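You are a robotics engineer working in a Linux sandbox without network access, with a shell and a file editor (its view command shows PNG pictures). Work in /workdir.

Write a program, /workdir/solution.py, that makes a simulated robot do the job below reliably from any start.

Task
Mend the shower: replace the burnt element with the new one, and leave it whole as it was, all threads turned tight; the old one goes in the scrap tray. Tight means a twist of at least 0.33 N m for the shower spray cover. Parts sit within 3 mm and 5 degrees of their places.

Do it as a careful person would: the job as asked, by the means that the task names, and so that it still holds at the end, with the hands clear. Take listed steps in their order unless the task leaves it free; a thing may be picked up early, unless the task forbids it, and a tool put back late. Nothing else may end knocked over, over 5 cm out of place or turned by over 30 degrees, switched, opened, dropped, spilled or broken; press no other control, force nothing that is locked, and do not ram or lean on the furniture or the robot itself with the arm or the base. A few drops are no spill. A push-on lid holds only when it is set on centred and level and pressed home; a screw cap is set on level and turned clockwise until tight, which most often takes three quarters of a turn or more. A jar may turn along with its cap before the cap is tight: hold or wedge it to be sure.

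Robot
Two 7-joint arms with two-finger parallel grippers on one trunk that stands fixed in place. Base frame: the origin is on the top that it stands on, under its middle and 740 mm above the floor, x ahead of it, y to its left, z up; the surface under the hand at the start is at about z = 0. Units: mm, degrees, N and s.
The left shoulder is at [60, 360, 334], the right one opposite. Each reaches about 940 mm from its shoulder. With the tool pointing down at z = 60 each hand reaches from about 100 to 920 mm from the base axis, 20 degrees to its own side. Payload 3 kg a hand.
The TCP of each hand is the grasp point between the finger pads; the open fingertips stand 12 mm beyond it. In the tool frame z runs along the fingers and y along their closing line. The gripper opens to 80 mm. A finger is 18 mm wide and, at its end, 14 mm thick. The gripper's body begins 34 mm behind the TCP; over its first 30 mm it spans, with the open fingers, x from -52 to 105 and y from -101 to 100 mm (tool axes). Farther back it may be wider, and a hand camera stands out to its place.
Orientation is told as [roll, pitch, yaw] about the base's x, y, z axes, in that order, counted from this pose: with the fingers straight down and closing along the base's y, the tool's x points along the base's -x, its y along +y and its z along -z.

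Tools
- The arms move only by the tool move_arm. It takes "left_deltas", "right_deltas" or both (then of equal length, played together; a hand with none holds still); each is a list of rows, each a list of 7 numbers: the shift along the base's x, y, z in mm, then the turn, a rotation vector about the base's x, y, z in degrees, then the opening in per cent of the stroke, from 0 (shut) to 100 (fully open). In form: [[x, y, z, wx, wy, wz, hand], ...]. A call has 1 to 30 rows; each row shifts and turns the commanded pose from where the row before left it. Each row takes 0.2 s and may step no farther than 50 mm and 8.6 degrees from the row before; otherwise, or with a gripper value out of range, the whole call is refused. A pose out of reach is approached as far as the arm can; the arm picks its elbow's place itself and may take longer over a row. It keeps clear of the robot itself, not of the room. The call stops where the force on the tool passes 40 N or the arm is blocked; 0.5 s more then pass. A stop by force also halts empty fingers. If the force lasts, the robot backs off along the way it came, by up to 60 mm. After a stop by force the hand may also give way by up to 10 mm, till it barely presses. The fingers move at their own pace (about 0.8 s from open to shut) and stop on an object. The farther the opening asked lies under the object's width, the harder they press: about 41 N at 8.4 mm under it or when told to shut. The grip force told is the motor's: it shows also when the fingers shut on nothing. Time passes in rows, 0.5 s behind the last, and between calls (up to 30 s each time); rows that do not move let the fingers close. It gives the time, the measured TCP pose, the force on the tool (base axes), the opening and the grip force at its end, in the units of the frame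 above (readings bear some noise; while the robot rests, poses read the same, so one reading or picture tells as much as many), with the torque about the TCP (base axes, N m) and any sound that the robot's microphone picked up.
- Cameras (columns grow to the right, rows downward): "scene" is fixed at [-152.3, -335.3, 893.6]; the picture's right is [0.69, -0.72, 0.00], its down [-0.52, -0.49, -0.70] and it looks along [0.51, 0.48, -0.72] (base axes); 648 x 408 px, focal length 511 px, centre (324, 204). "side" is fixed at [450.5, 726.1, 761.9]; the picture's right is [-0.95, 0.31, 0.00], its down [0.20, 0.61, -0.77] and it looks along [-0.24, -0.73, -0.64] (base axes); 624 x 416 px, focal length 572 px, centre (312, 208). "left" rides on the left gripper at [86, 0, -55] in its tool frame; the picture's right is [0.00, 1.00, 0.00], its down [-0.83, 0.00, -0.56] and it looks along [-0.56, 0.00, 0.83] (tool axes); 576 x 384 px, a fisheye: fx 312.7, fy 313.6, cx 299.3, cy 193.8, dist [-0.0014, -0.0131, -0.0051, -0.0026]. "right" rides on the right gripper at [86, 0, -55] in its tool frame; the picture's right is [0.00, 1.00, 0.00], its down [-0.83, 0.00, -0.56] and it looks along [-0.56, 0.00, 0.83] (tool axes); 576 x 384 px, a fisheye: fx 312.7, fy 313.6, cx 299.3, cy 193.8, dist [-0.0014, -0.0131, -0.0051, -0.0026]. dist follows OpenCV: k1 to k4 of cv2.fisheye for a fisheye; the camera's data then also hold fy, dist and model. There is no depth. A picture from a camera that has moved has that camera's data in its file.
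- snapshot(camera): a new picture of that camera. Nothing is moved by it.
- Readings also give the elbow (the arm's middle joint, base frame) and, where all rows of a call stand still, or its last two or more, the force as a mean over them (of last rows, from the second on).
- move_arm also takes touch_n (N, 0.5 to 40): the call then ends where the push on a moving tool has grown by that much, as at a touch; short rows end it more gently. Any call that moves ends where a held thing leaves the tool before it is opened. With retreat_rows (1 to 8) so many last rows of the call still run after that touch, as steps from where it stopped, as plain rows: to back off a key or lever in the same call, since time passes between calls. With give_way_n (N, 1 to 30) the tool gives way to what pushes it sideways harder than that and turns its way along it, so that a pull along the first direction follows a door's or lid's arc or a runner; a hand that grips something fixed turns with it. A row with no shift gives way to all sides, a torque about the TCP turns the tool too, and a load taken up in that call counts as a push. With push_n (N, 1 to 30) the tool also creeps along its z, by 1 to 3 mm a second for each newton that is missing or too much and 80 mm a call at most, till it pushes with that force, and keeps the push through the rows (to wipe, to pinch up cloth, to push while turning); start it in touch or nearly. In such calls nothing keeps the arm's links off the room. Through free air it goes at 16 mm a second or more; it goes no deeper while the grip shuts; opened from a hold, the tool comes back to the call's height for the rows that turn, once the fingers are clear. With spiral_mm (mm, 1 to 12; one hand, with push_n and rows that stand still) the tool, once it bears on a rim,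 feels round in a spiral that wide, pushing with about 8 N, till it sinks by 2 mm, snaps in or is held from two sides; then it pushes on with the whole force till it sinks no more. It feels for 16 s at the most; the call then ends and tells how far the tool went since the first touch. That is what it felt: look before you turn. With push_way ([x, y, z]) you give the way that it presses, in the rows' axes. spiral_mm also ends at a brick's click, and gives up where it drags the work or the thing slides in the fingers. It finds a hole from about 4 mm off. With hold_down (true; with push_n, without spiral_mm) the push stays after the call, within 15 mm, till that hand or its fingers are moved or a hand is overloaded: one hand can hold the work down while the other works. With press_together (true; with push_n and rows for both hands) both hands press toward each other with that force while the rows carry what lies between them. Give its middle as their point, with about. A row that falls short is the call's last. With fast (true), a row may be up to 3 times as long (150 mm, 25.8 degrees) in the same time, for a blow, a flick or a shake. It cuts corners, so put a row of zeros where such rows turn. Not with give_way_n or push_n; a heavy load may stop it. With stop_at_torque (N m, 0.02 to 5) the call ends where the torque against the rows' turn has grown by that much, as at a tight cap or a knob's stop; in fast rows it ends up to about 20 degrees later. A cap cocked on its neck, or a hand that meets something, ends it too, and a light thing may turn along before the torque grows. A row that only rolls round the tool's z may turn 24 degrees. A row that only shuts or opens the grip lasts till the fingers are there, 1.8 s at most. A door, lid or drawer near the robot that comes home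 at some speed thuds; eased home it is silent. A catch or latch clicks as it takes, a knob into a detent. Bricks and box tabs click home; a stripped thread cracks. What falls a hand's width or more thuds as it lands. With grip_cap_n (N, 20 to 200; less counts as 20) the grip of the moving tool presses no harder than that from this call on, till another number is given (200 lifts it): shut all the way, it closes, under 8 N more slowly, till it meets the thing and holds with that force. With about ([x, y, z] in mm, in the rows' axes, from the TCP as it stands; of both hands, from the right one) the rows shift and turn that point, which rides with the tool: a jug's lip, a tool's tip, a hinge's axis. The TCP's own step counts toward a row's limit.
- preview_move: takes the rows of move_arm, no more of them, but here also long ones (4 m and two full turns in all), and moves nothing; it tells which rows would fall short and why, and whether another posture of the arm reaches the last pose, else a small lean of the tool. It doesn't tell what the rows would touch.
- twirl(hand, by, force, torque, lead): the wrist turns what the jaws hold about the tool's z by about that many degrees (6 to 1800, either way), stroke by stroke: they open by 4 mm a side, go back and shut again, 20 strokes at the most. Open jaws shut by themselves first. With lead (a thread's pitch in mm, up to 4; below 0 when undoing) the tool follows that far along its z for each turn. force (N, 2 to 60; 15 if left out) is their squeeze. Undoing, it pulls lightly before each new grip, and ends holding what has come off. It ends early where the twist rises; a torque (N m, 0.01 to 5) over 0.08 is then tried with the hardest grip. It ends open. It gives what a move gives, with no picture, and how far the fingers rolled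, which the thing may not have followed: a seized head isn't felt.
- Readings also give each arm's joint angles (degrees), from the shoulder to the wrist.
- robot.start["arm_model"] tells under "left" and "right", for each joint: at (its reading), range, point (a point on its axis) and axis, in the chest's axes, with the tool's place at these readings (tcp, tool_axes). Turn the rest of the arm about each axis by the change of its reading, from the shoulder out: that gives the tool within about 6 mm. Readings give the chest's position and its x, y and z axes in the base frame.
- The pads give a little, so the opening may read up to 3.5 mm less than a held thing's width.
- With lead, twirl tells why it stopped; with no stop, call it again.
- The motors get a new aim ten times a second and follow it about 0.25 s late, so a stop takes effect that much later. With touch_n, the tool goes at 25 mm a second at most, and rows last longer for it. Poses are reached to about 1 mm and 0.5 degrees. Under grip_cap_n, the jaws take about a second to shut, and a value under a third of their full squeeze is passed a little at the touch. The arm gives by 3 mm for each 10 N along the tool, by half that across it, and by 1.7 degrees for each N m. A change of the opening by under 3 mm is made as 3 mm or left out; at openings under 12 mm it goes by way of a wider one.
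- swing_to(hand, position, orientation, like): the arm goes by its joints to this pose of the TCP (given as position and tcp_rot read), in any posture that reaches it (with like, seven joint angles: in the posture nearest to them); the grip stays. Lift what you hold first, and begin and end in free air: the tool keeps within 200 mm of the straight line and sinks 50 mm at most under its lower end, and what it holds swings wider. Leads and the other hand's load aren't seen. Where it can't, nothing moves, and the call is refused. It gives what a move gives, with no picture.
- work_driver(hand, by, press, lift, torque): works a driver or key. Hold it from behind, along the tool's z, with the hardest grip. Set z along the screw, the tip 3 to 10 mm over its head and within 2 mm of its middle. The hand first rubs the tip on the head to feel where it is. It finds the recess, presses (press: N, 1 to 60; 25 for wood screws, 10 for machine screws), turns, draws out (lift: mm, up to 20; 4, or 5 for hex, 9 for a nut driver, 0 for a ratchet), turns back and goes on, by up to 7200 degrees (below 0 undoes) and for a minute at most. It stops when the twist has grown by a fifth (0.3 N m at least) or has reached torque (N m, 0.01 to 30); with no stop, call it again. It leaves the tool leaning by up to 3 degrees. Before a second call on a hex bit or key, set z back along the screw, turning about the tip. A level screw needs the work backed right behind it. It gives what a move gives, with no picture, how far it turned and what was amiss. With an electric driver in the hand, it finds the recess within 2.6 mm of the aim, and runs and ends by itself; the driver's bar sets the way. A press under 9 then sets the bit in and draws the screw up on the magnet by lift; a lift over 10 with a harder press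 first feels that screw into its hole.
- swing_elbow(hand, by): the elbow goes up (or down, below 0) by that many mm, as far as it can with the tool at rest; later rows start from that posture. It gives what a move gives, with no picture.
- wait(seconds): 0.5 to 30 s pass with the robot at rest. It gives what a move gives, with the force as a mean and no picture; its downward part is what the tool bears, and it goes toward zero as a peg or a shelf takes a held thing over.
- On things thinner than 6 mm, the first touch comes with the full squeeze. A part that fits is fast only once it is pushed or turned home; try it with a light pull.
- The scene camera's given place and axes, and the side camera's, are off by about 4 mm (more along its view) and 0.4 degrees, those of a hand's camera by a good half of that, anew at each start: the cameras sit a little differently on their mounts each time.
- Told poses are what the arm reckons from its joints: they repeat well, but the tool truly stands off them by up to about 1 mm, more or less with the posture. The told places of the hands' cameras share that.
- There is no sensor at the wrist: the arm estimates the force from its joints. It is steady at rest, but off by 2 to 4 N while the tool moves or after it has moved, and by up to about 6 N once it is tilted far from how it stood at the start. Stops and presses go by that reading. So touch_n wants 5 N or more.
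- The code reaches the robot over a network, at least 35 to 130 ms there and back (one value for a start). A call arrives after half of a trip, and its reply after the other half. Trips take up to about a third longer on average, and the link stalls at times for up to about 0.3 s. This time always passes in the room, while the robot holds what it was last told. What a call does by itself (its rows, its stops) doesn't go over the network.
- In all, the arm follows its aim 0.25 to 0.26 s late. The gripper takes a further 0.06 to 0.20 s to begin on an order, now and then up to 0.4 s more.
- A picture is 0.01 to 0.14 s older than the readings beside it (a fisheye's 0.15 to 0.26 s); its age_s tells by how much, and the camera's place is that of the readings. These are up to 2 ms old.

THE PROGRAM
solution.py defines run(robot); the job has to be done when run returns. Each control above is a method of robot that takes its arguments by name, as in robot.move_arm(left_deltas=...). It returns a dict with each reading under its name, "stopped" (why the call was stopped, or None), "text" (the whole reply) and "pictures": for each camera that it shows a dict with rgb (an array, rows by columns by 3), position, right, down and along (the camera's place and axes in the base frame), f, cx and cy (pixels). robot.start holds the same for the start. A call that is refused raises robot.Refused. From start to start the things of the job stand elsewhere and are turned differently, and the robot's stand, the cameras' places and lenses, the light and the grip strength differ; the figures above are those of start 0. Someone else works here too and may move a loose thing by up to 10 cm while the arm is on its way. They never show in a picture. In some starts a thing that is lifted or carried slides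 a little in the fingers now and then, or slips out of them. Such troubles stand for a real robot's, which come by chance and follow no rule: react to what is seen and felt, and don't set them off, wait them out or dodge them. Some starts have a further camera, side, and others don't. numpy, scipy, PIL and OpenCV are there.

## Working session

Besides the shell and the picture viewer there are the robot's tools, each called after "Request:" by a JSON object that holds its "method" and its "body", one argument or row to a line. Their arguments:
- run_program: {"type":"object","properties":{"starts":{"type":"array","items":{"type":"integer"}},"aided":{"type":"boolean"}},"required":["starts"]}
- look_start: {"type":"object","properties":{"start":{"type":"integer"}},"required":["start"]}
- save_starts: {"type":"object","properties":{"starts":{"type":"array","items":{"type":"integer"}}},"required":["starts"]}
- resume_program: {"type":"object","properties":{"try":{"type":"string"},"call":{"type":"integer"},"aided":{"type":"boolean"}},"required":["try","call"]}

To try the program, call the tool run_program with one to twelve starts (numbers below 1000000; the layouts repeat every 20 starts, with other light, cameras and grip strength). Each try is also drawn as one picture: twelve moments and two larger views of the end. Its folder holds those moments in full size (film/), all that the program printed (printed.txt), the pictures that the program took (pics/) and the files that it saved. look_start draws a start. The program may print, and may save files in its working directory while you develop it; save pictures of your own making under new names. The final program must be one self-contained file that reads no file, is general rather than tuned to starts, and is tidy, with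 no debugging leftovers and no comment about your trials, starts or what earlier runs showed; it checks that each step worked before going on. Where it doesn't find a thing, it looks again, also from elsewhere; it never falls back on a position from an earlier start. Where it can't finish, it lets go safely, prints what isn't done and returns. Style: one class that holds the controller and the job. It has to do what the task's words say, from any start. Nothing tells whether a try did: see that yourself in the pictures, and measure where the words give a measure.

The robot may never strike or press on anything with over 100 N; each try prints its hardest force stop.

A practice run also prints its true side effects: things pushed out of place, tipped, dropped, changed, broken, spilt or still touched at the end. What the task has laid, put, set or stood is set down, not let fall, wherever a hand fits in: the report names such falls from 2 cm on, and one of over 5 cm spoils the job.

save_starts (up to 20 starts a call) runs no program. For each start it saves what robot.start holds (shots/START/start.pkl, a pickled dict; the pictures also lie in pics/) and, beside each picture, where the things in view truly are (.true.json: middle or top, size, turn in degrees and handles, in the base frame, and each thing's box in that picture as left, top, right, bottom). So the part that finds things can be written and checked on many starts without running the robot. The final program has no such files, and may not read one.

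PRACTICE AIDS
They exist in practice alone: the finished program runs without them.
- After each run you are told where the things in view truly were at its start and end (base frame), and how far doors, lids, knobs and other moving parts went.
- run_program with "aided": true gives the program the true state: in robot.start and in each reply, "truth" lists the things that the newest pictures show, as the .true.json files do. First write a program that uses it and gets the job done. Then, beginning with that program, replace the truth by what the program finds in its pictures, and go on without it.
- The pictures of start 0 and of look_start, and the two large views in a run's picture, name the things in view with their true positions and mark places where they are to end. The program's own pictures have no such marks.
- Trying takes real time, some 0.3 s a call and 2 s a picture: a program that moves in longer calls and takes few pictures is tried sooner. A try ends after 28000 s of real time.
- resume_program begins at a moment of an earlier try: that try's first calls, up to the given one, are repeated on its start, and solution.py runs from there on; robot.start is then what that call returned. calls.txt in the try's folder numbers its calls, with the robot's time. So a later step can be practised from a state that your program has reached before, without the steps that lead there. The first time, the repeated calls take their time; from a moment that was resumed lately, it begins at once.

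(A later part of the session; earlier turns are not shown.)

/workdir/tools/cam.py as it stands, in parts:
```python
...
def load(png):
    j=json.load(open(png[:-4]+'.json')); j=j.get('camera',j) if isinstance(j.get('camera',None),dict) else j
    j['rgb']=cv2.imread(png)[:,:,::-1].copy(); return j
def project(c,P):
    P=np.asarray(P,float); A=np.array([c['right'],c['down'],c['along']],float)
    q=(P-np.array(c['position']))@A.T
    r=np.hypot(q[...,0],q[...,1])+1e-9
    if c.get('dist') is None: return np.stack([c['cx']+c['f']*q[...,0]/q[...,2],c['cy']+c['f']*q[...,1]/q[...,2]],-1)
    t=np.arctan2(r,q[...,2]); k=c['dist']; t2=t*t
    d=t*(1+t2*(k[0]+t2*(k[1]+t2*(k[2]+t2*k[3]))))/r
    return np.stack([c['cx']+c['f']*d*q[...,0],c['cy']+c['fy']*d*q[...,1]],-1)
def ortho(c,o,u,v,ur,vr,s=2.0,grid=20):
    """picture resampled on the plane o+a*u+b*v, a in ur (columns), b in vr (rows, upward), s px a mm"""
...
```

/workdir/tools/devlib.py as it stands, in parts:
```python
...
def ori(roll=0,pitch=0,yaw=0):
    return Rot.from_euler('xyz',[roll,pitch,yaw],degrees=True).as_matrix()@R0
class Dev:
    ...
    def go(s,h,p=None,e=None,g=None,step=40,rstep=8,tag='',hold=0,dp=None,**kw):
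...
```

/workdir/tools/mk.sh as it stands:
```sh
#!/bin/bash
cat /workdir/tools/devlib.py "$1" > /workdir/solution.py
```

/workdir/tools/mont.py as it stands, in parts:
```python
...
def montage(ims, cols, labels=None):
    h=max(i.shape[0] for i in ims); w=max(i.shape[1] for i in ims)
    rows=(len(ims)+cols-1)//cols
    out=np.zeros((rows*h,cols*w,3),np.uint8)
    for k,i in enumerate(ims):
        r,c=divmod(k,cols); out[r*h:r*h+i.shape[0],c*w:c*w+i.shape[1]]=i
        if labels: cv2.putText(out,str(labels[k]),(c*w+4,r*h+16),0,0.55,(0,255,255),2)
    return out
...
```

View /workdir/v/a.png

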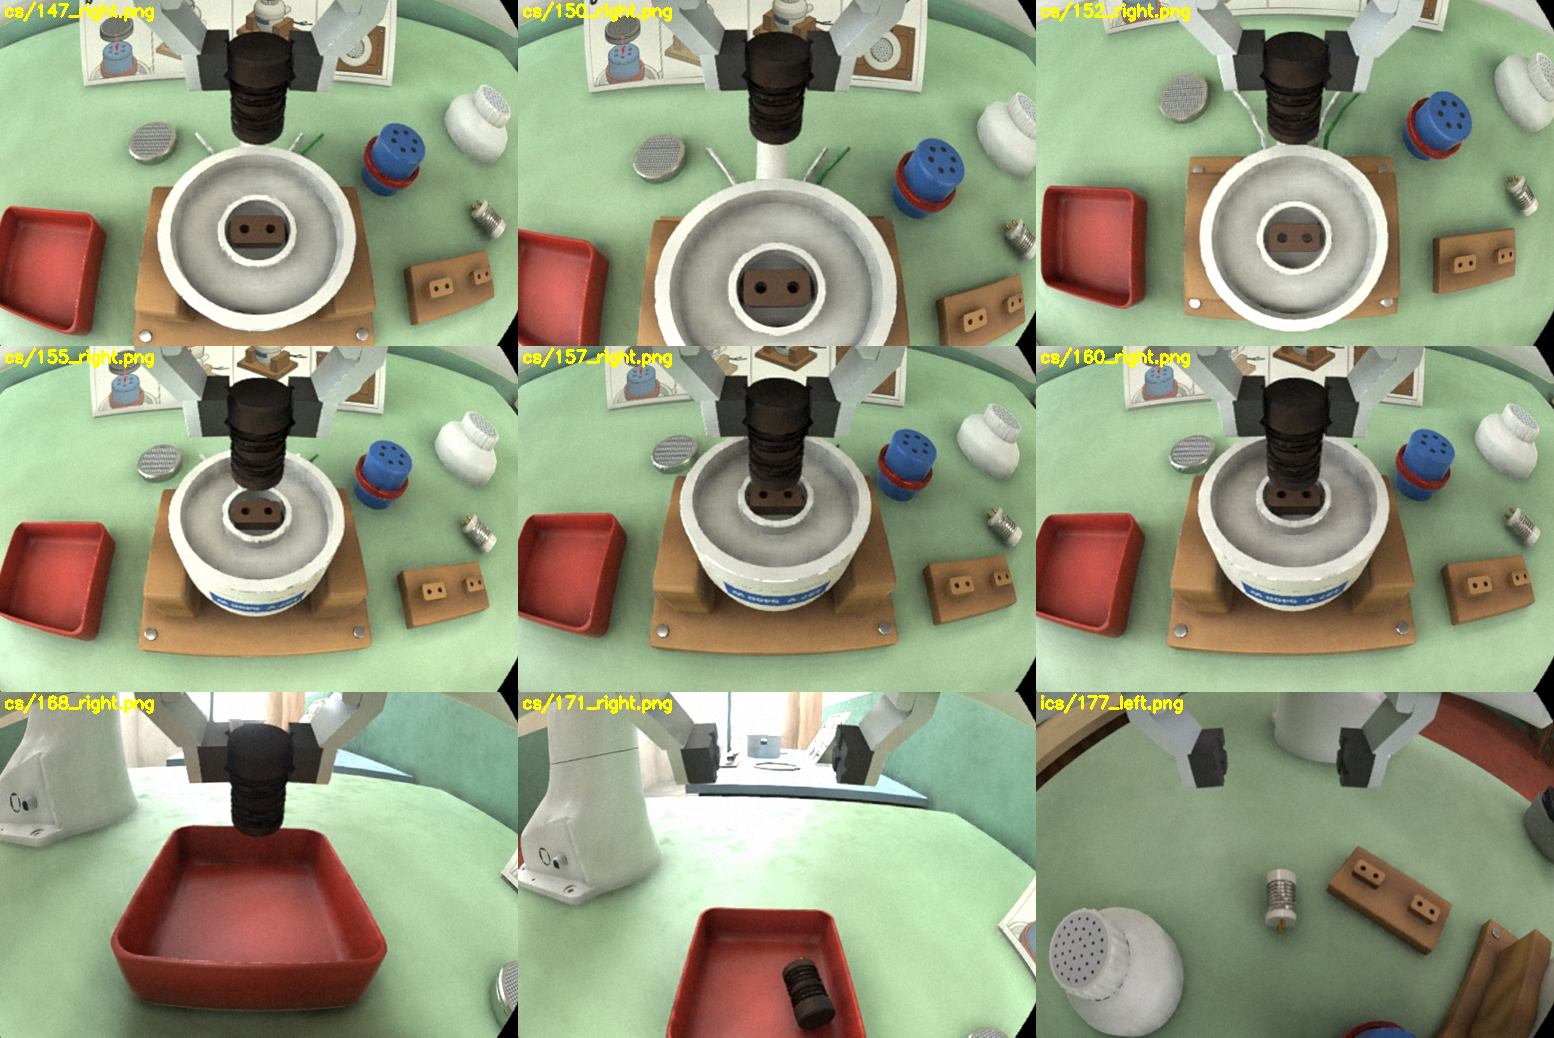

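```bash
mkdir -p /workdir/src && cd /workdir && python3 - <<'EOF'
import pickle, numpy as np
for i in (0,5,12):
    d=pickle.load(open(f'shots/{i}/start.pkl','rb'))
    print([k for k in d if k!='pictures'] if i==0 else '')
    for h in('left','right'):
        m=d['arm_model'][h]; print(h,m['point'][:2],d['chest position'],d[h+'_position'],d[h+'_tcp_rot'],d[h+'_joint angles'],d[h+'_gripper_width'])
print([ (pickle.load(open(f'shots/{i}/start.pkl','rb'))['left_position'],pickle.load(open(f'shots/{i}/start.pkl','rb'))['right_position']) for i in range(20)])
print({k:(v if k!='rgb' else v.shape) for k,v in d['pictures']['left'].items()})
EOF
```

```text
['stopped', 'text', 't', 'left_position', 'left_tcp_rot', 'left_wrist_force', 'left_ft_torque', 'left_gripper_width', 'left_grasp_force', 'left_joint angles', 'left_elbow', 'right_position', 'right_tcp_rot', 'right_wrist_force', 'right_ft_torque', 'right_gripper_width', 'right_grasp_force', 'right_joint angles', 'right_elbow', 'chest position', 'chest axes', 'arm_model']
left [[60.0, 360.0, 0.0], [60.0, 360.0, 0.0]] [0.1, 0.1, 333.9] [626.7, 281.0, 368.1] [0.0, 0.0, 0.0] [4.0, 2.8, 4.0, 109.7, -0.2, 67.5, 8.1] 80.0
right [[60.0, -360.0, 0.0], [60.0, -360.0, 0.0]] [0.1, 0.1, 333.9] [651.7, -224.4, 437.2] [0.0, 0.0, 0.0] [7.9, 8.2, 5.4, 92.6, -0.8, 79.2, 13.4] 80.0

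left [[60.0, 360.0, 0.0], [60.0, 360.0, 0.0]] [0.1, -0.2, 333.9] [551.1, 147.7, 433.4] [0.0, 0.0, -0.1] [18.0, -5.0, 5.2, 109.4, 0.4, 75.7, 22.9] 79.9
right [[60.0, -360.0, 0.0], [60.0, -360.0, 0.0]] [0.1, -0.2, 333.9] [513.3, -387.6, 347.8] [-0.1, 0.0, 0.0] [-3.8, -16.8, 0.3, 134.5, 0.0, 62.3, -3.6] 79.9

left [[60.0, 360.0, 0.0], [60.0, 360.0, 0.0]] [0.0, 0.2, 334.2] [457.4, 162.0, 402.7] [0.0, 0.1, 0.0] [17.7, -20.7, 7.8, 129.8, 2.9, 70.9, 24.0] 79.9
right [[60.0, -360.0, 0.0], [60.0, -360.0, 0.0]] [0.0, 0.2, 334.2] [497.8, -142.5, 374.6] [0.0, 0.0, 0.0] [19.8, -11.9, 6.2, 125.5, 1.4, 66.3, 25.3] 79.9
[([626.7, 281.0, 368.1], [651.7, -224.4, 437.2]), ([515.1, 258.8, 341.7], [524.4, -249.0, 419.5]), ([560.1, 217.1, 370.6], [644.1, -252.9, 343.1]), ([457.2, 382.5, 348.8], [485.1, 5.3, 424.7]), ([478.9, 76.9, 437.1], [470.1, -341.6, 436.1]), ([551.1, 147.7, 433.4], [513.3, -387.6, 347.8]), ([403.7, 407.6, 426.1], [514.7, 8.8, 355.2]), ([582.7, 310.5, 435.7], [546.2, -177.3, 330.5]), ([503.7, 259.7, 339.5], [481.8, -191.8, 383.1]), ([480.1, 241.8, 335.1], [622.8, -226.2, 422.6]), ([534.8, 406.3, 338.4], [608.5, -114.9, 365.5]), ([600.2, 325.0, 369.3], [542.4, -279.8, 430.6]), ([457.4, 162.0, 402.7], [497.8, -142.5, 374.6]), ([467.2, 491.8, 385.3], [484.9, 19.4, 429.7]), ([615.3, 213.6, 384.1], [595.3, -294.9, 376.7]), ([542.3, 177.3, 337.1], [535.6, -294.1, 378.8]), ([530.5, 196.0, 399.9], [595.0, -179.6, 428.0]), ([513.6, -43.6, 339.4], [370.2, -554.8, 364.7]), ([466.6, 294.6, 370.7], [501.5, -133.0, 419.6]), ([512.6, 205.3, 432.7], [570.2, -243.2, 391.5])]
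{'position': array([372.1, 161.8, 457. ]), 'right': array([-3.e-04,  1.e+00,  4.e-04]), 'down': array([ 0.828 , -0.    ,  0.5607]), 'along': array([ 5.607e-01,  5.000e-04, -8.280e-01]), 'f': 312.7, 'cx': 299.3, 'cy': 193.8, 'fy': 313.6, 'dist': array([-0.0014, -0.0131, -0.0051, -0.0026]), 'model': 'fisheye', 'age_s': 0.176, 'rgb': (384, 576, 3)}
```

```bash
cd /workdir && cat > exp/e18.py <<'EOF'
def run(robot):
    d=Dev(robot); sh=d.show; quiet=lambda *a:None
    d.show=quiet
    T={}
    def snap(h,tag):
        d.snap(h)
        for t in d.last['truth']: T[t['name']]=t
        print('PIC',tag,h,d.last[h+'_position'],d.last[h+'_tcp_rot'],[round(x) for x in d.last[h+'_joint angles']])
    def cam(h,eye,pitch,yaw,tag,g=None):
        e=[0,pitch,yaw]; p=np.array(eye,float)-ori(*e)@np.array([86,0,-55.])
        d.go(h,p,e,g=g,hold=1); snap(h,tag)
    side={'left':1,'right':-1}
    order=sorted(side,key=lambda h:side[h]*d.p[h][1])
    for h in order:
        e=[0,28,0]; d.go(h,np.array([220,side[h]*175,440.])-ori(*e)@np.array([86,0,-55.]),e,g=0)
    for h in order: snap(h,'survey')
    c=np.array(T['shower spray cover']['centre']); main='right' if c[1]>-75 else 'left'; pick='left' if main=='right' else 'right'
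    home=lambda h:d.go(h,[380,side[h]*620,400],[0,0,-side[h]*20])
    for h,o in((pick,main),(main,pick)):
        d.go(o,dp=[80,0,60]); home(o)
        az=np.degrees(np.arctan2(c[1]-side[h]*360,c[0]-60)); mid=az-side[h]*45
        d.go(h,[330,c[1]*.5+side[h]*60,360],[0,0,mid-110],g=100)
        for k in(-110,0,110):
            d.go(h,[c[0],c[1],215],[0,0,mid+k],hold=1); snap(h,'cal')
        d.go(h,[330,c[1]*.5+side[h]*60,360],[0,0,mid])
        if h==pick:
            el=np.array(T['new element']['centre'])
            d.go(h,g=0)
            for hh,off in((300,0),(210,0)):
                az=np.degrees(np.arctan2(el[1]-side[h]*360,el[0]-60))
                u=np.array([np.cos(np.radians(az)),np.sin(np.radians(az)),0])
                if hh<250 and np.linalg.norm((el+u*40-c)[:2])<165: hh=275
                try: cam(h,[el[0],el[1],hh],28,az,'elem')
                except SystemExit: print('reach')
            d.go(h,dp=[0,0,150]); d.go(h,[330,side[h]*200,380],[0,0,0])
    print(json.dumps(T))
EOF
tools/mk.sh exp/e18.py
```

```text
(no output)
```

Request:
{"method": "run_program", "body": {
  "starts": [0,1,2,3,4,5,6,7,8,9],
  "aided": true
}}

```text
start 0: the program ran to its end; ended at 53 s after 31 calls; force stops 0; side effects: none; picture: runs/020_start0/film.png
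truly, at the start (base frame, mm): new element middle [339.0, -185.0, 12.0], turned 160.0 degrees; shower spray cover middle [275.0, 0.0, 121.0], turned -90.0 degrees; scrap top [260.0, 185.0, 4.0], turned -90.0 degrees; electric shower leaflet middle [489.0, -133.0, 133.0], turned -104.0 degrees
truly, at the end (base frame, mm): new element middle [339.0, -185.0, 12.0], turned 160.0 degrees; shower spray cover middle [275.0, 0.0, 121.0], turned -90.0 degrees; scrap top [260.0, 185.0, 4.0], turned -90.0 degrees; electric shower leaflet middle [494.0, -134.0, 133.0], turned -104.0 degrees; scrap tray middle [260.0, 185.0, 15.0], turned -90.0 degrees
PIC survey right [270.1, -175.9, 351.4] [-0.1, 28.0, -0.1] [17, -35, 12, 146, 18, 94, 22]
PIC survey left [269.4, 175.2, 350.7] [0.0, 27.9, 0.2] [16, -35, 13, 146, 19, 94, 22]
PIC cal left [273.9, -1.3, 213.4] [0.0, -0.1, 145.9] [69, -11, -10, 151, -3, 40, -153]
PIC cal left [274.1, -0.8, 213.6] [-0.1, -0.1, -103.9] [56, -11, 3, 151, 1, 40, -46]
PIC cal left [274.0, -0.9, 213.9] [0.1, -0.3, 5.9] [47, -11, 13, 151, 4, 40, 63]
PIC elem left [360.0, -230.8, 211.4] [0.2, 28.1, -63.0] [64, 49, -1, 60, 1, 99, 0]
PIC elem left [360.1, -230.8, 121.7] [0.9, 27.7, -62.5] [64, 54, -1, 64, 0, 90, 0]
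PIC cal right [275.0, -0.9, 215.4] [0.1, 0.0, -5.7] [18, -15, 43, 150, 16, 42, 53]
PIC cal right [275.4, -0.9, 215.2] [0.1, 0.1, 104.5] [33, -13, 27, 151, 9, 41, -52]
PIC cal right [274.9, -1.4, 215.1] [0.0, 0.1, -145.6] [46, -12, 13, 151, 4, 40, -158]
{"new element": {"name": "new element", "centre": [339.0, -185.0, 12.0], "size": [23.0, 23.0, 47.0], "yaw": 160.0, "tilt": 90, "foot_top_z": [-3.0, 26.0]}, "shower spray cover": {"name": "shower spray cover", "centre": [275.0, 0.0, 121.0], "size": [101.0, 101.0, 67.0], "yaw": -90.0, "tilt": 0, "foot_top_z": [87.0, 154.0]}, "scrap": {"name": "scrap", "top": [260.0, 185.0, 4.0], "size": [114.0, 94.0], "yaw": -90.0}, "scrap tray": {"name": "scrap tray", "centre": [260.0, 185.0, 15.0], "size": [120.0, 100.0, 30.0], "yaw": -90.0, "tilt": 0, "foot_top_z": [0.0, 30.0]}, "electric shower leaflet": {"name": "electric shower leaflet", "centre": [494.0, -134.0, 133.0], "size": [420.0, 193.0, 265.0], "yaw": -104.0, "tilt": 0, "foot_top_z": [0.0, 265.0]}}

start 1: the program crashed; ended at 32 s after 19 calls; force stops 0; side effects: none; picture: runs/020_start1/film.png
truly, at the start (base frame, mm): new element middle [304.0, -244.0, 12.0], turned -52.0 degrees; shower spray cover middle [275.0, 0.0, 121.0], turned -90.0 degrees; scrap top [260.0, 185.0, 4.0], turned -90.0 degrees; electric shower leaflet middle [604.0, 23.0, 133.0], turned -91.0 degrees; scrap tray middle [260.0, 185.0, 15.0], turned -90.0 degrees
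truly, at the end (base frame, mm): new element middle [304.0, -244.0, 12.0], turned -52.0 degrees; shower spray cover middle [275.0, 0.0, 121.0], turned -90.0 degrees; scrap top [260.0, 185.0, 4.0], turned -90.0 degrees; electric shower leaflet middle [604.0, 23.0, 133.0], turned -91.0 degrees
PIC survey right [270.1, -174.7, 351.0] [-0.1, 28.0, -0.1] [17, -35, 12, 146, 18, 94, 22]
PIC survey left [270.3, 175.1, 351.3] [0.3, 27.8, 0.2] [16, -35, 13, 146, 18, 94, 22]
PIC cal left [274.4, -0.7, 213.2] [0.0, -0.1, 145.8] [69, -11, -10, 151, -3, 40, -153]
PIC cal left [274.4, -0.8, 213.2] [0.0, -0.1, -104.0] [56, -11, 3, 151, 1, 40, -46]
PIC cal left [274.5, -1.0, 213.7] [0.1, -0.3, 5.8] [47, -11, 13, 151, 4, 40, 63]
reach
PIC elem left [322.6, -288.5, 121.1] [0.1, 28.0, -68.0] [68, 76, 0, 24, 0, 108, 0]
reach

start 2: the program ran to its end; ended at 51 s after 31 calls; force stops 0; side effects: none; picture: runs/020_start2/film.png
truly, at the start (base frame, mm): new element middle [202.0, -95.0, 12.0], turned 136.0 degrees; shower spray cover middle [275.0, 0.0, 121.0], turned -90.0 degrees; scrap top [260.0, 185.0, 4.0], turned -90.0 degrees; electric shower leaflet middle [553.0, -60.0, 133.0], turned -107.0 degrees
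truly, at the end (base frame, mm): new element middle [202.0, -95.0, 12.0], turned 136.0 degrees; shower spray cover middle [275.0, 0.0, 121.0], turned -90.0 degrees; scrap top [260.0, 185.0, 4.0], turned -90.0 degrees; electric shower leaflet middle [553.0, -60.0, 133.0], turned -107.0 degrees; scrap tray middle [260.0, 185.0, 15.0], turned -90.0 degrees
PIC survey left [270.4, 174.3, 351.6] [-0.1, 28.1, 0.1] [20, -34, 10, 146, 18, 93, 24]
PIC survey right [269.3, -175.2, 351.1] [0.2, 27.7, 0.1] [17, -35, 12, 146, 19, 94, 22]
PIC cal left [274.6, -1.2, 214.7] [0.1, -0.1, 145.9] [72, -11, -13, 150, -4, 41, -152]
PIC cal left [275.0, -1.3, 214.5] [0.0, -0.1, -103.7] [62, -11, -3, 151, -1, 40, -44]
PIC cal left [274.9, -1.1, 213.9] [-0.2, 0.1, 5.9] [49, -11, 10, 151, 4, 40, 62]
PIC elem left [216.1, -144.4, 210.5] [0.0, 27.9, -72.5] [69, 21, 4, 106, -1, 81, 1]
PIC elem left [216.6, -144.5, 185.9] [-0.1, 27.9, -72.5] [71, 23, 2, 107, 0, 78, 0]
PIC cal right [275.7, -0.5, 214.9] [-0.1, 0.0, -5.8] [17, -15, 43, 150, 15, 42, 54]
PIC cal right [275.5, -0.3, 214.6] [0.1, 0.0, 104.5] [33, -12, 27, 151, 9, 41, -52]
PIC cal right [275.7, -0.3, 214.9] [0.0, 0.1, -145.5] [46, -12, 14, 151, 4, 41, -158]
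{"new element": {"name": "new element", "centre": [202.0, -95.0, 12.0], "size": [23.0, 23.0, 47.0], "yaw": 136.0, "tilt": 90, "foot_top_z": [0.0, 23.0]}, "shower spray cover": {"name": "shower spray cover", "centre": [275.0, 0.0, 121.0], "size": [101.0, 101.0, 67.0], "yaw": -90.0, "tilt": 0, "foot_top_z": [87.0, 154.0]}, "scrap": {"name": "scrap", "top": [260.0, 185.0, 4.0], "size": [114.0, 94.0], "yaw": -90.0}, "scrap tray": {"name": "scrap tray", "centre": [260.0, 185.0, 15.0], "size": [120.0, 100.0, 30.0], "yaw": -90.0, "tilt": 0, "foot_top_z": [0.0, 30.0]}, "electric shower leaflet": {"name": "electric shower leaflet", "centre": [553.0, -60.0, 133.0], "size": [420.0, 193.0, 265.0], "yaw": -107.0, "tilt": 0, "foot_top_z": [0.0, 265.0]}}

start 3: the program ran to its end; ended at 50 s after 31 calls; force stops 0; side effects: none; picture: runs/020_start3/film.png
truly, at the start (base frame, mm): new element middle [175.0, -62.0, 12.0], turned 70.0 degrees; shower spray cover middle [275.0, 100.0, 121.0], turned -90.0 degrees; scrap top [260.0, 285.0, 4.0], turned -90.0 degrees; electric shower leaflet middle [527.0, 131.0, 133.0], turned -99.0 degrees; scrap tray middle [260.0, 285.0, 15.0], turned -90.0 degrees
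truly, at the end (base frame, mm): new element middle [175.0, -62.0, 12.0], turned 70.0 degrees; shower spray cover middle [275.0, 100.0, 121.0], turned -90.0 degrees; scrap top [260.0, 285.0, 4.0], turned -90.0 degrees; electric shower leaflet middle [527.0, 131.0, 133.0], turned -99.0 degrees
PIC survey right [269.6, -174.7, 351.2] [-0.1, 28.1, -0.1] [33, -34, -2, 147, 13, 92, 29]
PIC survey left [270.2, 175.7, 350.7] [0.3, 27.8, 0.0] [12, -35, 17, 146, 20, 95, 20]
PIC cal left [274.9, 100.5, 213.6] [-0.1, 0.2, 154.8] [63, -27, -14, 165, -10, 42, -148]
PIC cal left [275.1, 100.3, 213.6] [-0.2, 0.2, -95.5] [43, -26, 8, 165, 5, 42, -49]
PIC cal left [275.2, 100.2, 214.0] [-0.2, 0.1, 14.6] [24, -30, 30, 164, 21, 44, 50]
PIC elem left [187.7, -109.8, 210.2] [-0.1, 27.9, -74.7] [50, 16, 26, 116, -6, 78, 5]
PIC elem left [187.7, -110.0, 121.0] [-0.1, 27.9, -74.7] [51, 26, 25, 118, -10, 68, 8]
PIC cal right [275.2, 99.7, 214.9] [-0.2, -0.2, -0.1] [40, 3, 25, 134, -2, 43, 67]
PIC cal right [275.6, 99.6, 214.7] [0.1, -0.2, 110.3] [36, 3, 29, 134, -2, 43, -44]
PIC cal right [275.5, 99.6, 214.7] [-0.2, 0.1, -140.0] [32, 3, 33, 134, -2, 43, -154]
{"new element": {"name": "new element", "centre": [175.0, -62.0, 12.0], "size": [23.0, 23.0, 47.0], "yaw": 70.0, "tilt": 90, "foot_top_z": [0.0, 23.0]}, "shower spray cover": {"name": "shower spray cover", "centre": [275.0, 100.0, 121.0], "size": [101.0, 101.0, 67.0], "yaw": -90.0, "tilt": 0, "foot_top_z": [87.0, 154.0]}, "scrap": {"name": "scrap", "top": [260.0, 285.0, 4.0], "size": [114.0, 94.0], "yaw": -90.0}, "scrap tray": {"name": "scrap tray", "centre": [260.0, 285.0, 15.0], "size": [120.0, 100.0, 30.0], "yaw": -90.0, "tilt": 0, "foot_top_z": [0.0, 30.0]}, "electric shower leaflet": {"name": "electric shower leaflet", "centre": [527.0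, 131.0, 133.0], "size": [420.0, 193.0, 265.0], "yaw": -99.0, "tilt": 0, "foot_top_z": [0.0, 265.0]}}

start 4: the program ran to its end; ended at 51 s after 31 calls; force stops 0; side effects: none; picture: runs/020_start4/film.png
truly, at the start (base frame, mm): new element middle [297.0, -151.0, 12.0], turned -77.0 degrees; shower spray cover middle [225.0, -50.0, 121.0], turned -90.0 degrees; scrap top [210.0, 135.0, 4.0], turned -90.0 degrees; electric shower leaflet middle [491.0, -13.0, 133.0], turned -74.0 degrees
truly, at the end (base frame, mm): new element middle [297.0, -151.0, 12.0], turned -77.0 degrees; shower spray cover middle [225.0, -50.0, 121.0], turned -90.0 degrees; scrap top [210.0, 135.0, 4.0], turned -90.0 degrees; electric shower leaflet middle [491.0, -13.0, 133.0], turned -74.0 degrees; scrap tray middle [210.0, 135.0, 15.0], turned -90.0 degrees
PIC survey left [270.7, 175.1, 350.9] [0.0, 27.8, 0.1] [25, -34, 5, 146, 16, 92, 26]
PIC survey right [269.5, -174.5, 351.1] [-0.1, 27.8, -0.1] [14, -35, 15, 146, 19, 94, 21]
PIC cal left [226.5, -49.6, 214.8] [-0.2, -0.1, 137.1] [81, -8, -14, 146, -3, 41, -153]
PIC cal left [226.9, -49.4, 214.8] [-0.2, -0.1, -112.9] [70, -8, -3, 147, 0, 41, -45]
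PIC cal left [226.8, -49.3, 214.6] [0.0, -0.2, -2.9] [65, -8, 3, 147, 0, 41, 65]
PIC elem left [319.1, -195.9, 210.7] [0.1, 28.2, -65.1] [75, 37, -14, 81, 7, 91, -4]
PIC elem left [319.3, -195.5, 186.5] [0.0, 28.1, -65.2] [75, 39, -13, 82, 7, 88, -5]
PIC cal right [224.0, -50.5, 214.5] [0.0, -0.1, -2.9] [24, -31, 43, 162, 29, 46, 44]
PIC cal right [224.4, -50.1, 214.5] [-0.1, 0.0, 107.3] [44, -25, 20, 162, 13, 42, -54]
PIC cal right [224.4, -50.0, 215.0] [-0.2, 0.1, -142.8] [62, -24, 1, 163, 1, 41, -156]
{"new element": {"name": "new element", "centre": [297.0, -151.0, 12.0], "size": [23.0, 23.0, 47.0], "yaw": -77.0, "tilt": 90, "foot_top_z": [0.0, 23.0]}, "shower spray cover": {"name": "shower spray cover", "centre": [225.0, -50.0, 121.0], "size": [101.0, 101.0, 67.0], "yaw": -90.0, "tilt": 0, "foot_top_z": [87.0, 154.0]}, "scrap": {"name": "scrap", "top": [210.0, 135.0, 4.0], "size": [114.0, 94.0], "yaw": -90.0}, "scrap tray": {"name": "scrap tray", "centre": [210.0, 135.0, 15.0], "size": [120.0, 100.0, 30.0], "yaw": -90.0, "tilt": 0, "foot_top_z": [0.0, 30.0]}, "electric shower leaflet": {"name": "electric shower leaflet", "centre": [491.0, -13.0, 133.0], "size": [420.0, 193.0, 265.0], "yaw": -74.0, "tilt": 0, "foot_top_z": [0.0, 265.0]}}

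start 5: the program ran to its end; ended at 47 s after 31 calls; force stops 0; side effects: none; picture: runs/020_start5/film.png
truly, at the start (base frame, mm): new element middle [279.0, 14.0, 11.0], turned 90.0 degrees; shower spray cover middle [275.0, -100.0, 121.0], turned -90.0 degrees; scrap top [260.0, 85.0, 4.0], turned -90.0 degrees; electric shower leaflet middle [577.0, -41.0, 133.0], turned -70.0 degrees
truly, at the end (base frame, mm): new element middle [279.0, 14.0, 11.0], turned 90.0 degrees; shower spray cover middle [275.0, -100.0, 121.0], turned -90.0 degrees; scrap top [260.0, 85.0, 4.0], turned -90.0 degrees; scrap tray middle [260.0, 85.0, 15.0], turned -90.0 degrees; electric shower leaflet middle [577.0, -41.0, 133.0], turned -70.0 degrees
PIC survey left [270.3, 174.9, 351.1] [0.0, 27.8, -0.3] [23, -34, 7, 146, 16, 93, 25]
PIC survey right [270.4, -175.1, 351.3] [-0.1, 27.8, 0.0] [12, -35, 16, 146, 20, 95, 20]
PIC cal right [274.6, -100.4, 215.9] [0.1, 0.3, -14.5] [15, -33, 40, 164, 29, 47, 44]
PIC cal right [274.9, -100.2, 215.7] [0.1, 0.0, 95.8] [34, -28, 18, 165, 13, 43, -55]
PIC cal right [274.5, -100.3, 215.6] [0.2, 0.0, -154.3] [52, -27, -2, 165, -2, 42, -154]
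PIC elem right [303.5, 57.4, 211.8] [0.1, 28.2, 59.6] [28, 17, 34, 116, -8, 79, 7]
PIC elem right [304.1, 57.1, 186.9] [0.1, 28.1, 59.7] [28, 19, 34, 117, -9, 75, 8]
PIC cal left [275.2, -99.5, 215.0] [-0.1, 0.2, 139.9] [96, 3, -30, 134, 2, 43, -156]
PIC cal left [275.7, -99.3, 214.8] [0.1, -0.1, -109.8] [93, 3, -28, 134, 2, 43, -46]
PIC cal left [275.6, -99.7, 215.1] [-0.1, -0.1, 0.1] [91, 3, -26, 134, 2, 43, 64]
{"new element": {"name": "new element", "centre": [279.0, 14.0, 11.0], "size": [23.0, 23.0, 47.0], "yaw": 90.0, "tilt": 90, "foot_top_z": [-5.0, 27.0]}, "shower spray cover": {"name": "shower spray cover", "centre": [275.0, -100.0, 121.0], "size": [101.0, 101.0, 67.0], "yaw": -90.0, "tilt": 0, "foot_top_z": [87.0, 154.0]}, "scrap": {"name": "scrap", "top": [260.0, 85.0, 4.0], "size": [114.0, 94.0], "yaw": -90.0}, "scrap tray": {"name": "scrap tray", "centre": [260.0, 85.0, 15.0], "size": [120.0, 100.0, 30.0], "yaw": -90.0, "tilt": 0, "foot_top_z": [0.0, 30.0]}, "electric shower leaflet": {"name": "electric shower leaflet", "centre": [577.0, -41.0, 133.0], "size": [420.0, 193.0, 265.0], "yaw": -70.0, "tilt": 0, "foot_top_z": [0.0, 265.0]}}

start 6: the program ran to its end; ended at 55 s after 31 calls; force stops 0; side effects: none; picture: runs/020_start6/film.png
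truly, at the start (base frame, mm): new element middle [227.0, -141.0, 19.0], turned -117.0 degrees; shower spray cover middle [275.0, 100.0, 121.0], turned -90.0 degrees; scrap top [260.0, 285.0, 4.0], turned -90.0 degrees; electric shower leaflet middle [631.0, 231.0, 133.0], turned -97.0 degrees
truly, at the end (base frame, mm): new element middle [227.0, -141.0, 19.0], turned -117.0 degrees; shower spray cover middle [275.0, 100.0, 121.0], turned -90.0 degrees; scrap top [260.0, 285.0, 4.0], turned -90.0 degrees
PIC survey right [270.8, -175.0, 351.3] [-0.2, 27.9, -0.2] [30, -34, 1, 146, 14, 92, 28]
PIC survey left [269.4, 175.9, 351.0] [0.4, 27.9, 0.1] [8, -36, 20, 146, 21, 96, 19]
PIC cal left [274.1, 100.9, 213.7] [-0.1, 0.2, 154.6] [60, -27, -10, 165, -7, 42, -150]
PIC cal left [274.3, 100.9, 214.1] [0.1, 0.1, -95.4] [41, -27, 11, 165, 8, 42, -50]
PIC cal left [275.0, 100.3, 214.3] [0.1, 0.0, 14.7] [21, -30, 33, 164, 23, 45, 48]
PIC elem left [242.2, -188.2, 211.2] [0.1, 28.1, -71.7] [51, 32, 25, 92, -11, 87, 8]
PIC elem left [241.5, -188.6, 120.7] [0.1, 28.0, -71.7] [52, 39, 23, 94, -14, 78, 9]
PIC cal right [276.2, 99.3, 215.3] [-0.1, -0.2, -0.2] [36, 3, 29, 134, -2, 43, 67]
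PIC cal right [276.3, 99.4, 215.2] [0.2, -0.1, 110.0] [32, 3, 33, 134, -2, 43, -44]
PIC cal right [276.1, 99.4, 215.5] [0.0, 0.0, -140.1] [28, 3, 37, 134, -3, 43, -153]
{"new element": {"name": "new element", "centre": [227.0, -141.0, 19.0], "size": [23.0, 23.0, 47.0], "yaw": -117.0, "tilt": 112, "foot_top_z": [-4.0, 42.0]}, "shower spray cover": {"name": "shower spray cover", "centre": [275.0, 100.0, 121.0], "size": [101.0, 101.0, 67.0], "yaw": -90.0, "tilt": 0, "foot_top_z": [87.0, 154.0]}, "scrap": {"name": "scrap", "top": [260.0, 285.0, 4.0], "size": [114.0, 94.0], "yaw": -90.0}, "scrap tray": {"name": "scrap tray", "centre": [260.0, 285.0, 15.0], "size": [120.0, 100.0, 30.0], "yaw": -90.0, "tilt": 0, "foot_top_z": [0.0, 30.0]}, "electric shower leaflet": {"name": "electric shower leaflet", "centre": [631.0, 231.0, 133.0], "size": [420.0, 193.0, 265.0], "yaw": -97.0, "tilt": 0, "foot_top_z": [0.0, 265.0]}}

start 7: the program ran to its end; ended at 49 s after 31 calls; force stops 0; side effects: none; picture: runs/020_start7/film.png
truly, at the start (base frame, mm): new element middle [242.0, 114.0, 11.0], turned 90.0 degrees; shower spray cover middle [275.0, 0.0, 121.0], turned -90.0 degrees; scrap top [260.0, 185.0, 4.0], turned -90.0 degrees; electric shower leaflet middle [566.0, -8.0, 133.0], turned -89.0 degrees
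truly, at the end (base frame, mm): new element middle [242.0, 114.0, 11.0], turned 90.0 degrees; shower spray cover middle [275.0, 0.0, 121.0], turned -90.0 degrees; scrap top [260.0, 185.0, 4.0], turned -90.0 degrees; electric shower leaflet middle [566.0, -8.0, 133.0], turned -89.0 degrees; scrap tray middle [260.0, 185.0, 15.0], turned -90.0 degrees
PIC survey right [270.6, -174.9, 351.0] [0.1, 27.7, -0.2] [21, -34, 8, 146, 17, 93, 24]
PIC survey left [269.8, 174.8, 350.9] [0.0, 28.1, 0.1] [16, -35, 13, 146, 19, 94, 22]
PIC cal left [274.3, -1.2, 214.2] [0.0, -0.3, 145.8] [69, -11, -10, 150, -3, 41, -153]
PIC cal left [274.4, -0.8, 213.9] [-0.1, -0.2, -103.8] [56, -11, 3, 151, 1, 40, -46]
PIC cal left [274.5, -1.4, 213.8] [-0.1, 0.0, 5.9] [47, -11, 13, 151, 4, 40, 62]
PIC elem left [270.9, 72.7, 210.5] [0.0, 28.1, -53.6] [52, -5, 1, 142, 0, 72, 0]
PIC elem left [270.8, 72.5, 185.9] [0.0, 28.1, -53.6] [52, -3, 2, 143, 0, 68, 0]
PIC cal right [275.4, -1.0, 214.3] [0.0, 0.0, -5.6] [22, -14, 38, 151, 13, 41, 55]
PIC cal right [275.5, -0.8, 214.4] [0.2, 0.0, 104.3] [36, -12, 23, 151, 8, 41, -51]
PIC cal right [275.7, -0.9, 214.3] [0.2, 0.0, -145.5] [49, -11, 11, 151, 3, 41, -158]
{"new element": {"name": "new element", "centre": [242.0, 114.0, 11.0], "size": [23.0, 23.0, 47.0], "yaw": 90.0, "tilt": 90, "foot_top_z": [-3.0, 25.0]}, "shower spray cover": {"name": "shower spray cover", "centre": [275.0, 0.0, 121.0], "size": [101.0, 101.0, 67.0], "yaw": -90.0, "tilt": 0, "foot_top_z": [87.0, 154.0]}, "scrap": {"name": "scrap", "top": [260.0, 185.0, 4.0], "size": [114.0, 94.0], "yaw": -90.0}, "scrap tray": {"name": "scrap tray", "centre": [260.0, 185.0, 15.0], "size": [120.0, 100.0, 30.0], "yaw": -90.0, "tilt": 0, "foot_top_z": [0.0, 30.0]}, "electric shower leaflet": {"name":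 "electric shower leaflet", "centre": [566.0, -8.0, 133.0], "size": [420.0, 193.0, 265.0], "yaw": -89.0, "tilt": 0, "foot_top_z": [0.0, 265.0]}}

start 8: the program crashed; ended at 32 s after 19 calls; force stops 0; side effects: none; picture: runs/020_start8/film.png
truly, at the start (base frame, mm): new element middle [170.0, -152.0, 12.0], turned -88.0 degrees; shower spray cover middle [275.0, 0.0, 121.0], turned -90.0 degrees; scrap top [260.0, 185.0, 4.0], turned -90.0 degrees; electric shower leaflet middle [652.0, -29.0, 133.0], turned -94.0 degrees; scrap tray middle [260.0, 185.0, 15.0], turned -90.0 degrees
truly, at the end (base frame, mm): new element middle [170.0, -152.0, 12.0], turned -88.0 degrees; shower spray cover middle [275.0, 0.0, 121.0], turned -90.0 degrees; scrap top [260.0, 185.0, 4.0], turned -90.0 degrees; scrap tray middle [260.0, 185.0, 15.0], turned -90.0 degrees
PIC survey right [269.9, -175.4, 351.2] [-0.3, 28.1, -0.3] [18, -34, 11, 146, 18, 94, 23]
PIC survey left [269.5, 174.5, 351.6] [0.1, 27.9, 0.1] [16, -35, 13, 146, 19, 94, 22]
PIC cal left [274.3, -0.8, 214.9] [0.0, -0.1, 146.0] [69, -11, -10, 151, -3, 41, -153]
PIC cal left [274.1, -0.7, 214.5] [-0.1, -0.2, -104.0] [56, -11, 4, 151, 1, 40, -46]
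PIC cal left [274.6, -0.8, 214.4] [0.0, 0.0, 6.0] [46, -11, 13, 151, 4, 40, 62]
reach
PIC elem left [181.4, -201.3, 120.9] [-0.2, 27.9, -78.1] [33, 55, 58, 94, -39, 87, 24]
reach

start 9: the program crashed; ended at 31 s after 20 calls; force stops 0; side effects: none; picture: runs/020_start9/film.png
truly, at the start (base frame, mm): new element middle [166.0, -98.0, 12.0], turned 158.0 degrees; shower spray cover middle [275.0, 0.0, 121.0], turned -90.0 degrees; scrap top [260.0, 185.0, 4.0], turned -90.0 degrees; electric shower leaflet middle [595.0, 53.0, 133.0], turned -72.0 degrees; scrap tray middle [260.0, 185.0, 15.0], turned -90.0 degrees
truly, at the end (base frame, mm): new element middle [166.0, -98.0, 12.0], turned 158.0 degrees; shower spray cover middle [275.0, 0.0, 121.0], turned -90.0 degrees; scrap top [260.0, 185.0, 4.0], turned -90.0 degrees; scrap tray middle [260.0, 185.0, 15.0], turned -90.0 degrees
PIC survey right [269.6, -175.2, 350.1] [0.1, 27.8, 0.1] [18, -35, 12, 146, 18, 94, 22]
PIC survey left [269.9, 175.1, 350.9] [-0.1, 28.0, -0.2] [16, -35, 13, 146, 19, 94, 22]
PIC cal left [273.9, -0.8, 214.8] [-0.1, 0.0, 145.9] [69, -11, -10, 151, -3, 41, -152]
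PIC cal left [274.2, -0.6, 214.3] [-0.2, 0.0, -104.2] [56, -11, 4, 151, 1, 41, -46]
PIC cal left [274.4, -0.5, 214.0] [0.0, -0.1, 6.0] [46, -12, 13, 151, 4, 40, 62]
PIC elem left [175.8, -147.7, 210.9] [0.2, 27.9, -76.9] [67, 20, 11, 108, -3, 80, 3]
PIC elem left [175.7, -148.0, 121.0] [0.1, 28.1, -77.0] [56, 30, 23, 110, -11, 71, 8]
reach
```

```bash
cd /workdir
python3 - <<'EOF'
import sys,glob; sys.path.insert(0,'tools')
from cam import *; from mont import montage
ims=[];lab=[]
for s in (0,3,4,5,6,9):
    fs=[f for f in sorted(glob.glob(f'runs/020_start{s}/pics/*.png')) if '/000_' not in f][:2]
    for f in sorted(fs,key=lambda f:f.split('_')[-1]):
        ims.append(cv2.resize(cv2.imread(f)[::-1,::-1],None,fx=.68,fy=.68,interpolation=cv2.INTER_AREA)); lab.append(f'{s} '+f[-9:-4])
cv2.imwrite('v/a.png',montage(ims,4,lab))
EOF
```

```text
(no output)
```

View /workdir/v/a.png

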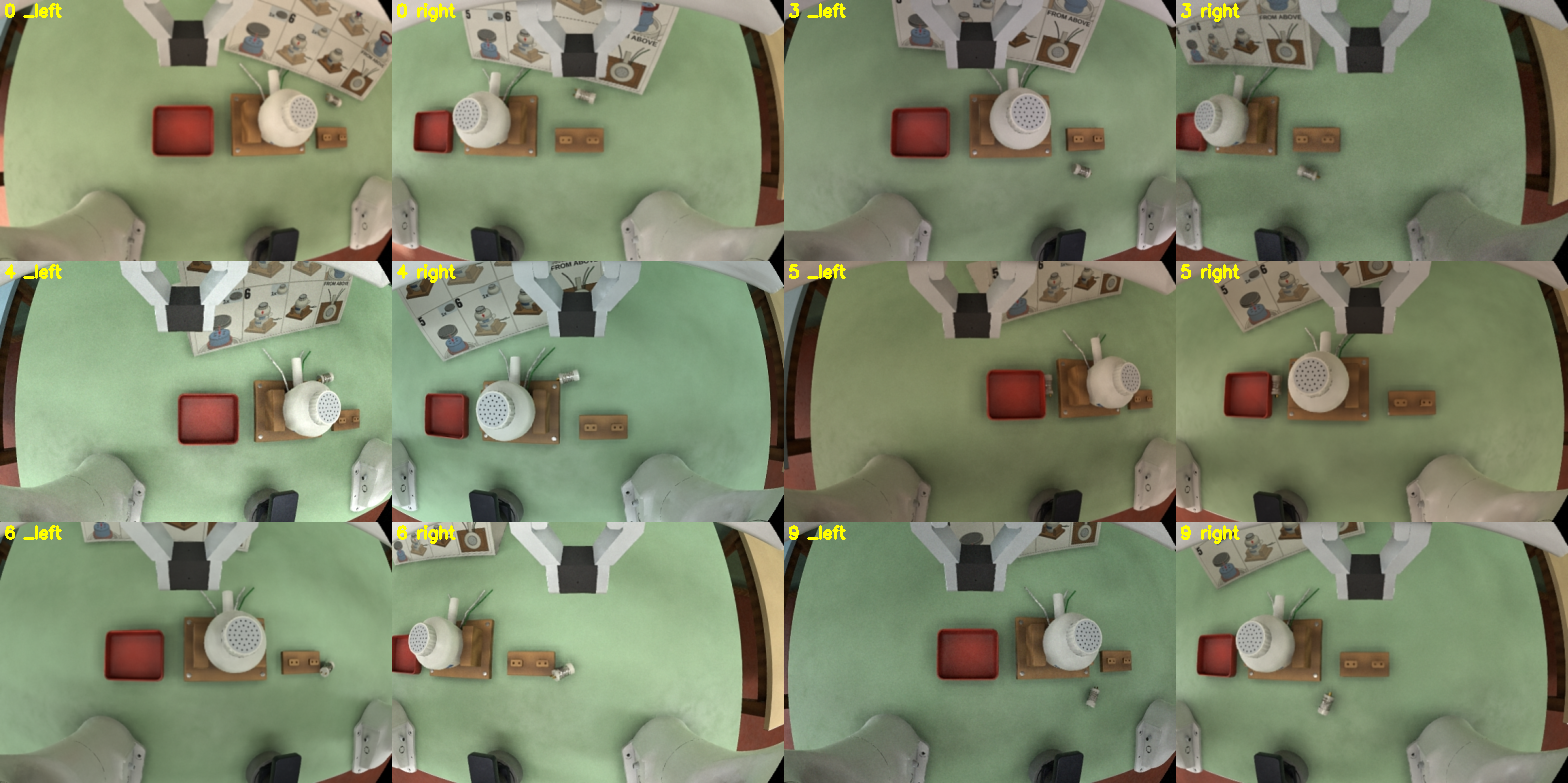

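```bash
cd /workdir && cat > tools/data.py <<'EOF'
import sys,glob,json,os; sys.path.insert(0,'/workdir/tools')
from cam import *; from mont import montage
def truth(s):
    T={}
    for f in glob.glob(f'/workdir/shots/{s%20}/pics/*.true.json'):
        for t in json.load(open(f))['things']: T[t['name']]=t
    return T
def pics(run): return [f for f in sorted(glob.glob(f'/workdir/runs/{run}/pics/*.png'),key=lambda f:int(os.path.basename(f).split('_')[0])) if '/000_' not in f]
EOF
python3 - <<'EOF'
import sys; sys.path.insert(0,'tools')
from data import *
np.set_printoptions(precision=2,suppress=True,linewidth=200)
for s in range(10):
    T=truth(s); c0=np.array(T['shower spray cover']['centre'])*[1,1,0]
    for f in pics(f'020_start{s}')[:2]:
        c=load(f); im=cv2.GaussianBlur(c['rgb'].astype(np.float32),(0,0),1)+4
        L=np.log(im); ch=np.dstack([L[...,0]-L[...,1],L[...,2]-L[...,1],L[...,1]])
        tab=np.median(ch[100:300,40:540].reshape(-1,3),0)
        def at(P):
            u=project(c,np.array(P,float)).round().astype(int); return np.median(ch[u[:,1].clip(0,383),u[:,0].clip(0,575)],0)-tab
        sg=1 if 'left' in f else -1
        fing=np.median(np.concatenate([ch[330:345,255:265].reshape(-1,3),ch[330:345,335:345].reshape(-1,3)]),0)-tab
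        g=ch[100:300,40:540].reshape(-1,3)-tab; g=g[np.hypot(g[:,0],g[:,1])<.15]
        print(s,f[-9:-4],'tab',tab,'sd',g.std(0),'cover',at([c0+[0,sg*36,130],c0+[-36,0,130],c0+[-25,sg*25,130]]),'wood',at([c0+[-58,sg*50,14],c0+[0,sg*80,14],c0+[30,sg*80,14]]),'red',at([c0+[-15,185,4],c0+[-15,215,4],c0+[5,200,4]]))
EOF
```

```text
0 right tab [-0.12 -0.26  5.09] sd [0.02 0.02 0.1 ] cover [0.15 0.18 0.25] wood [ 0.43 -0.13 -0.75] red [ 0.88  0.13 -0.86]
0 _left tab [-0.07 -0.3   5.09] sd [0.02 0.02 0.13] cover [0.15 0.18 0.28] wood [ 0.43 -0.2  -0.63] red [ 0.98  0.07 -0.98]
1 right tab [-0.16 -0.25  5.38] sd [0.02 0.02 0.1 ] cover [0.16 0.21 0.16] wood [ 0.44 -0.15 -0.86] red [ 0.84  0.13 -0.79]
1 _left tab [-0.15 -0.23  5.13] sd [0.02 0.03 0.13] cover [0.16 0.18 0.29] wood [ 0.45 -0.2  -0.58] red [ 0.97  0.06 -0.91]
2 _left tab [-0.12 -0.24  4.96] sd [0.02 0.02 0.11] cover [0.16 0.19 0.29] wood [ 0.42 -0.13 -0.61] red [ 0.94  0.11 -0.82]
2 right tab [-0.13 -0.25  4.98] sd [0.02 0.02 0.09] cover [0.16 0.18 0.32] wood [ 0.41 -0.17 -0.68] red [ 0.95  0.11 -0.81]
3 right tab [-0.14 -0.26  4.94] sd [0.02 0.02 0.11] cover [0.15 0.19 0.27] wood [ 0.45 -0.13 -0.83] red [ 0.91  0.15 -0.9 ]
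3 _left tab [-0.1  -0.23  4.92] sd [0.02 0.02 0.12] cover [0.16 0.19 0.26] wood [ 0.37 -0.11 -0.62] red [ 0.96  0.12 -0.92]
4 _left tab [-0.17 -0.23  5.23] sd [0.02 0.02 0.11] cover [0.15 0.17 0.29] wood [ 0.41 -0.13 -0.58] red [ 0.8   0.12 -0.75]
4 right tab [-0.21 -0.21  5.08] sd [0.02 0.02 0.1 ] cover [0.15 0.17 0.26] wood [ 0.4  -0.08 -0.72] red [ 0.96  0.09 -0.91]
5 _left tab [-0.06 -0.33  4.85] sd [0.02 0.02 0.14] cover [0.16 0.19 0.25] wood [ 0.46 -0.2  -0.69] red [ 1.    0.08 -0.98]
5 right tab [-0.07 -0.33  4.87] sd [0.02 0.02 0.12] cover [0.16 0.19 0.16] wood [ 0.44 -0.13 -0.87] red [ 0.87  0.13 -0.81]
6 right tab [-0.15 -0.24  5.23] sd [0.02 0.02 0.12] cover [0.15 0.17 0.15] wood [ 0.42 -0.14 -0.76] red [ 0.97  0.1  -0.97]
6 _left tab [-0.16 -0.26  5.03] sd [0.02 0.02 0.13] cover [0.16 0.18 0.21] wood [ 0.41 -0.15 -0.68] red [ 0.95  0.09 -0.89]
7 right tab [-0.16 -0.2   5.  ] sd [0.02 0.02 0.1 ] cover [0.16 0.17 0.21] wood [ 0.43 -0.1  -0.81] red [ 0.91  0.12 -0.88]
7 _left tab [-0.14 -0.21  5.06] sd [0.02 0.02 0.1 ] cover [0.15 0.18 0.28] wood [ 0.41 -0.14 -0.64] red [ 0.89  0.1  -0.8 ]
8 right tab [-0.07 -0.35  4.92] sd [0.02 0.02 0.11] cover [0.16 0.2  0.24] wood [ 0.43 -0.12 -0.78] red [ 0.93  0.13 -0.99]
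8 _left tab [-0.15 -0.28  5.05] sd [0.02 0.02 0.12] cover [0.15 0.2  0.28] wood [ 0.42 -0.14 -0.68] red [ 0.99  0.11 -0.96]
9 right tab [-0.16 -0.27  5.03] sd [0.02 0.02 0.09] cover [0.17 0.19 0.2 ] wood [ 0.44 -0.13 -0.84] red [ 0.89  0.13 -0.86]
9 _left tab [-0.18 -0.24  4.95] sd [0.02 0.02 0.11] cover [0.16 0.19 0.27] wood [ 0.43 -0.18 -0.67] red [ 0.94  0.08 -0.91]
```

```bash
cd /workdir && python3 - <<'EOF'
import sys; sys.path.insert(0,'tools')
from data import *
ims=[];lab=[]
for s in range(10):
    T=truth(s); e=T['new element']; a=np.radians(e['yaw']+90); u=[np.cos(a),np.sin(a),0]; v=[-np.sin(a),np.cos(a),0]
    fs=pics(f'020_start{s}'); 
    for f in fs[5:7]:
        c=load(f)
        ims.append(ortho(c,e['centre'],u,v,(-45,45),(-32,32),3.4,grid=0)); lab.append(f"{s} z{c['position'][2]:.0f}")
cv2.imwrite('v/a.png',montage(ims,5,lab))
EOF
```

```text
(no output)
```

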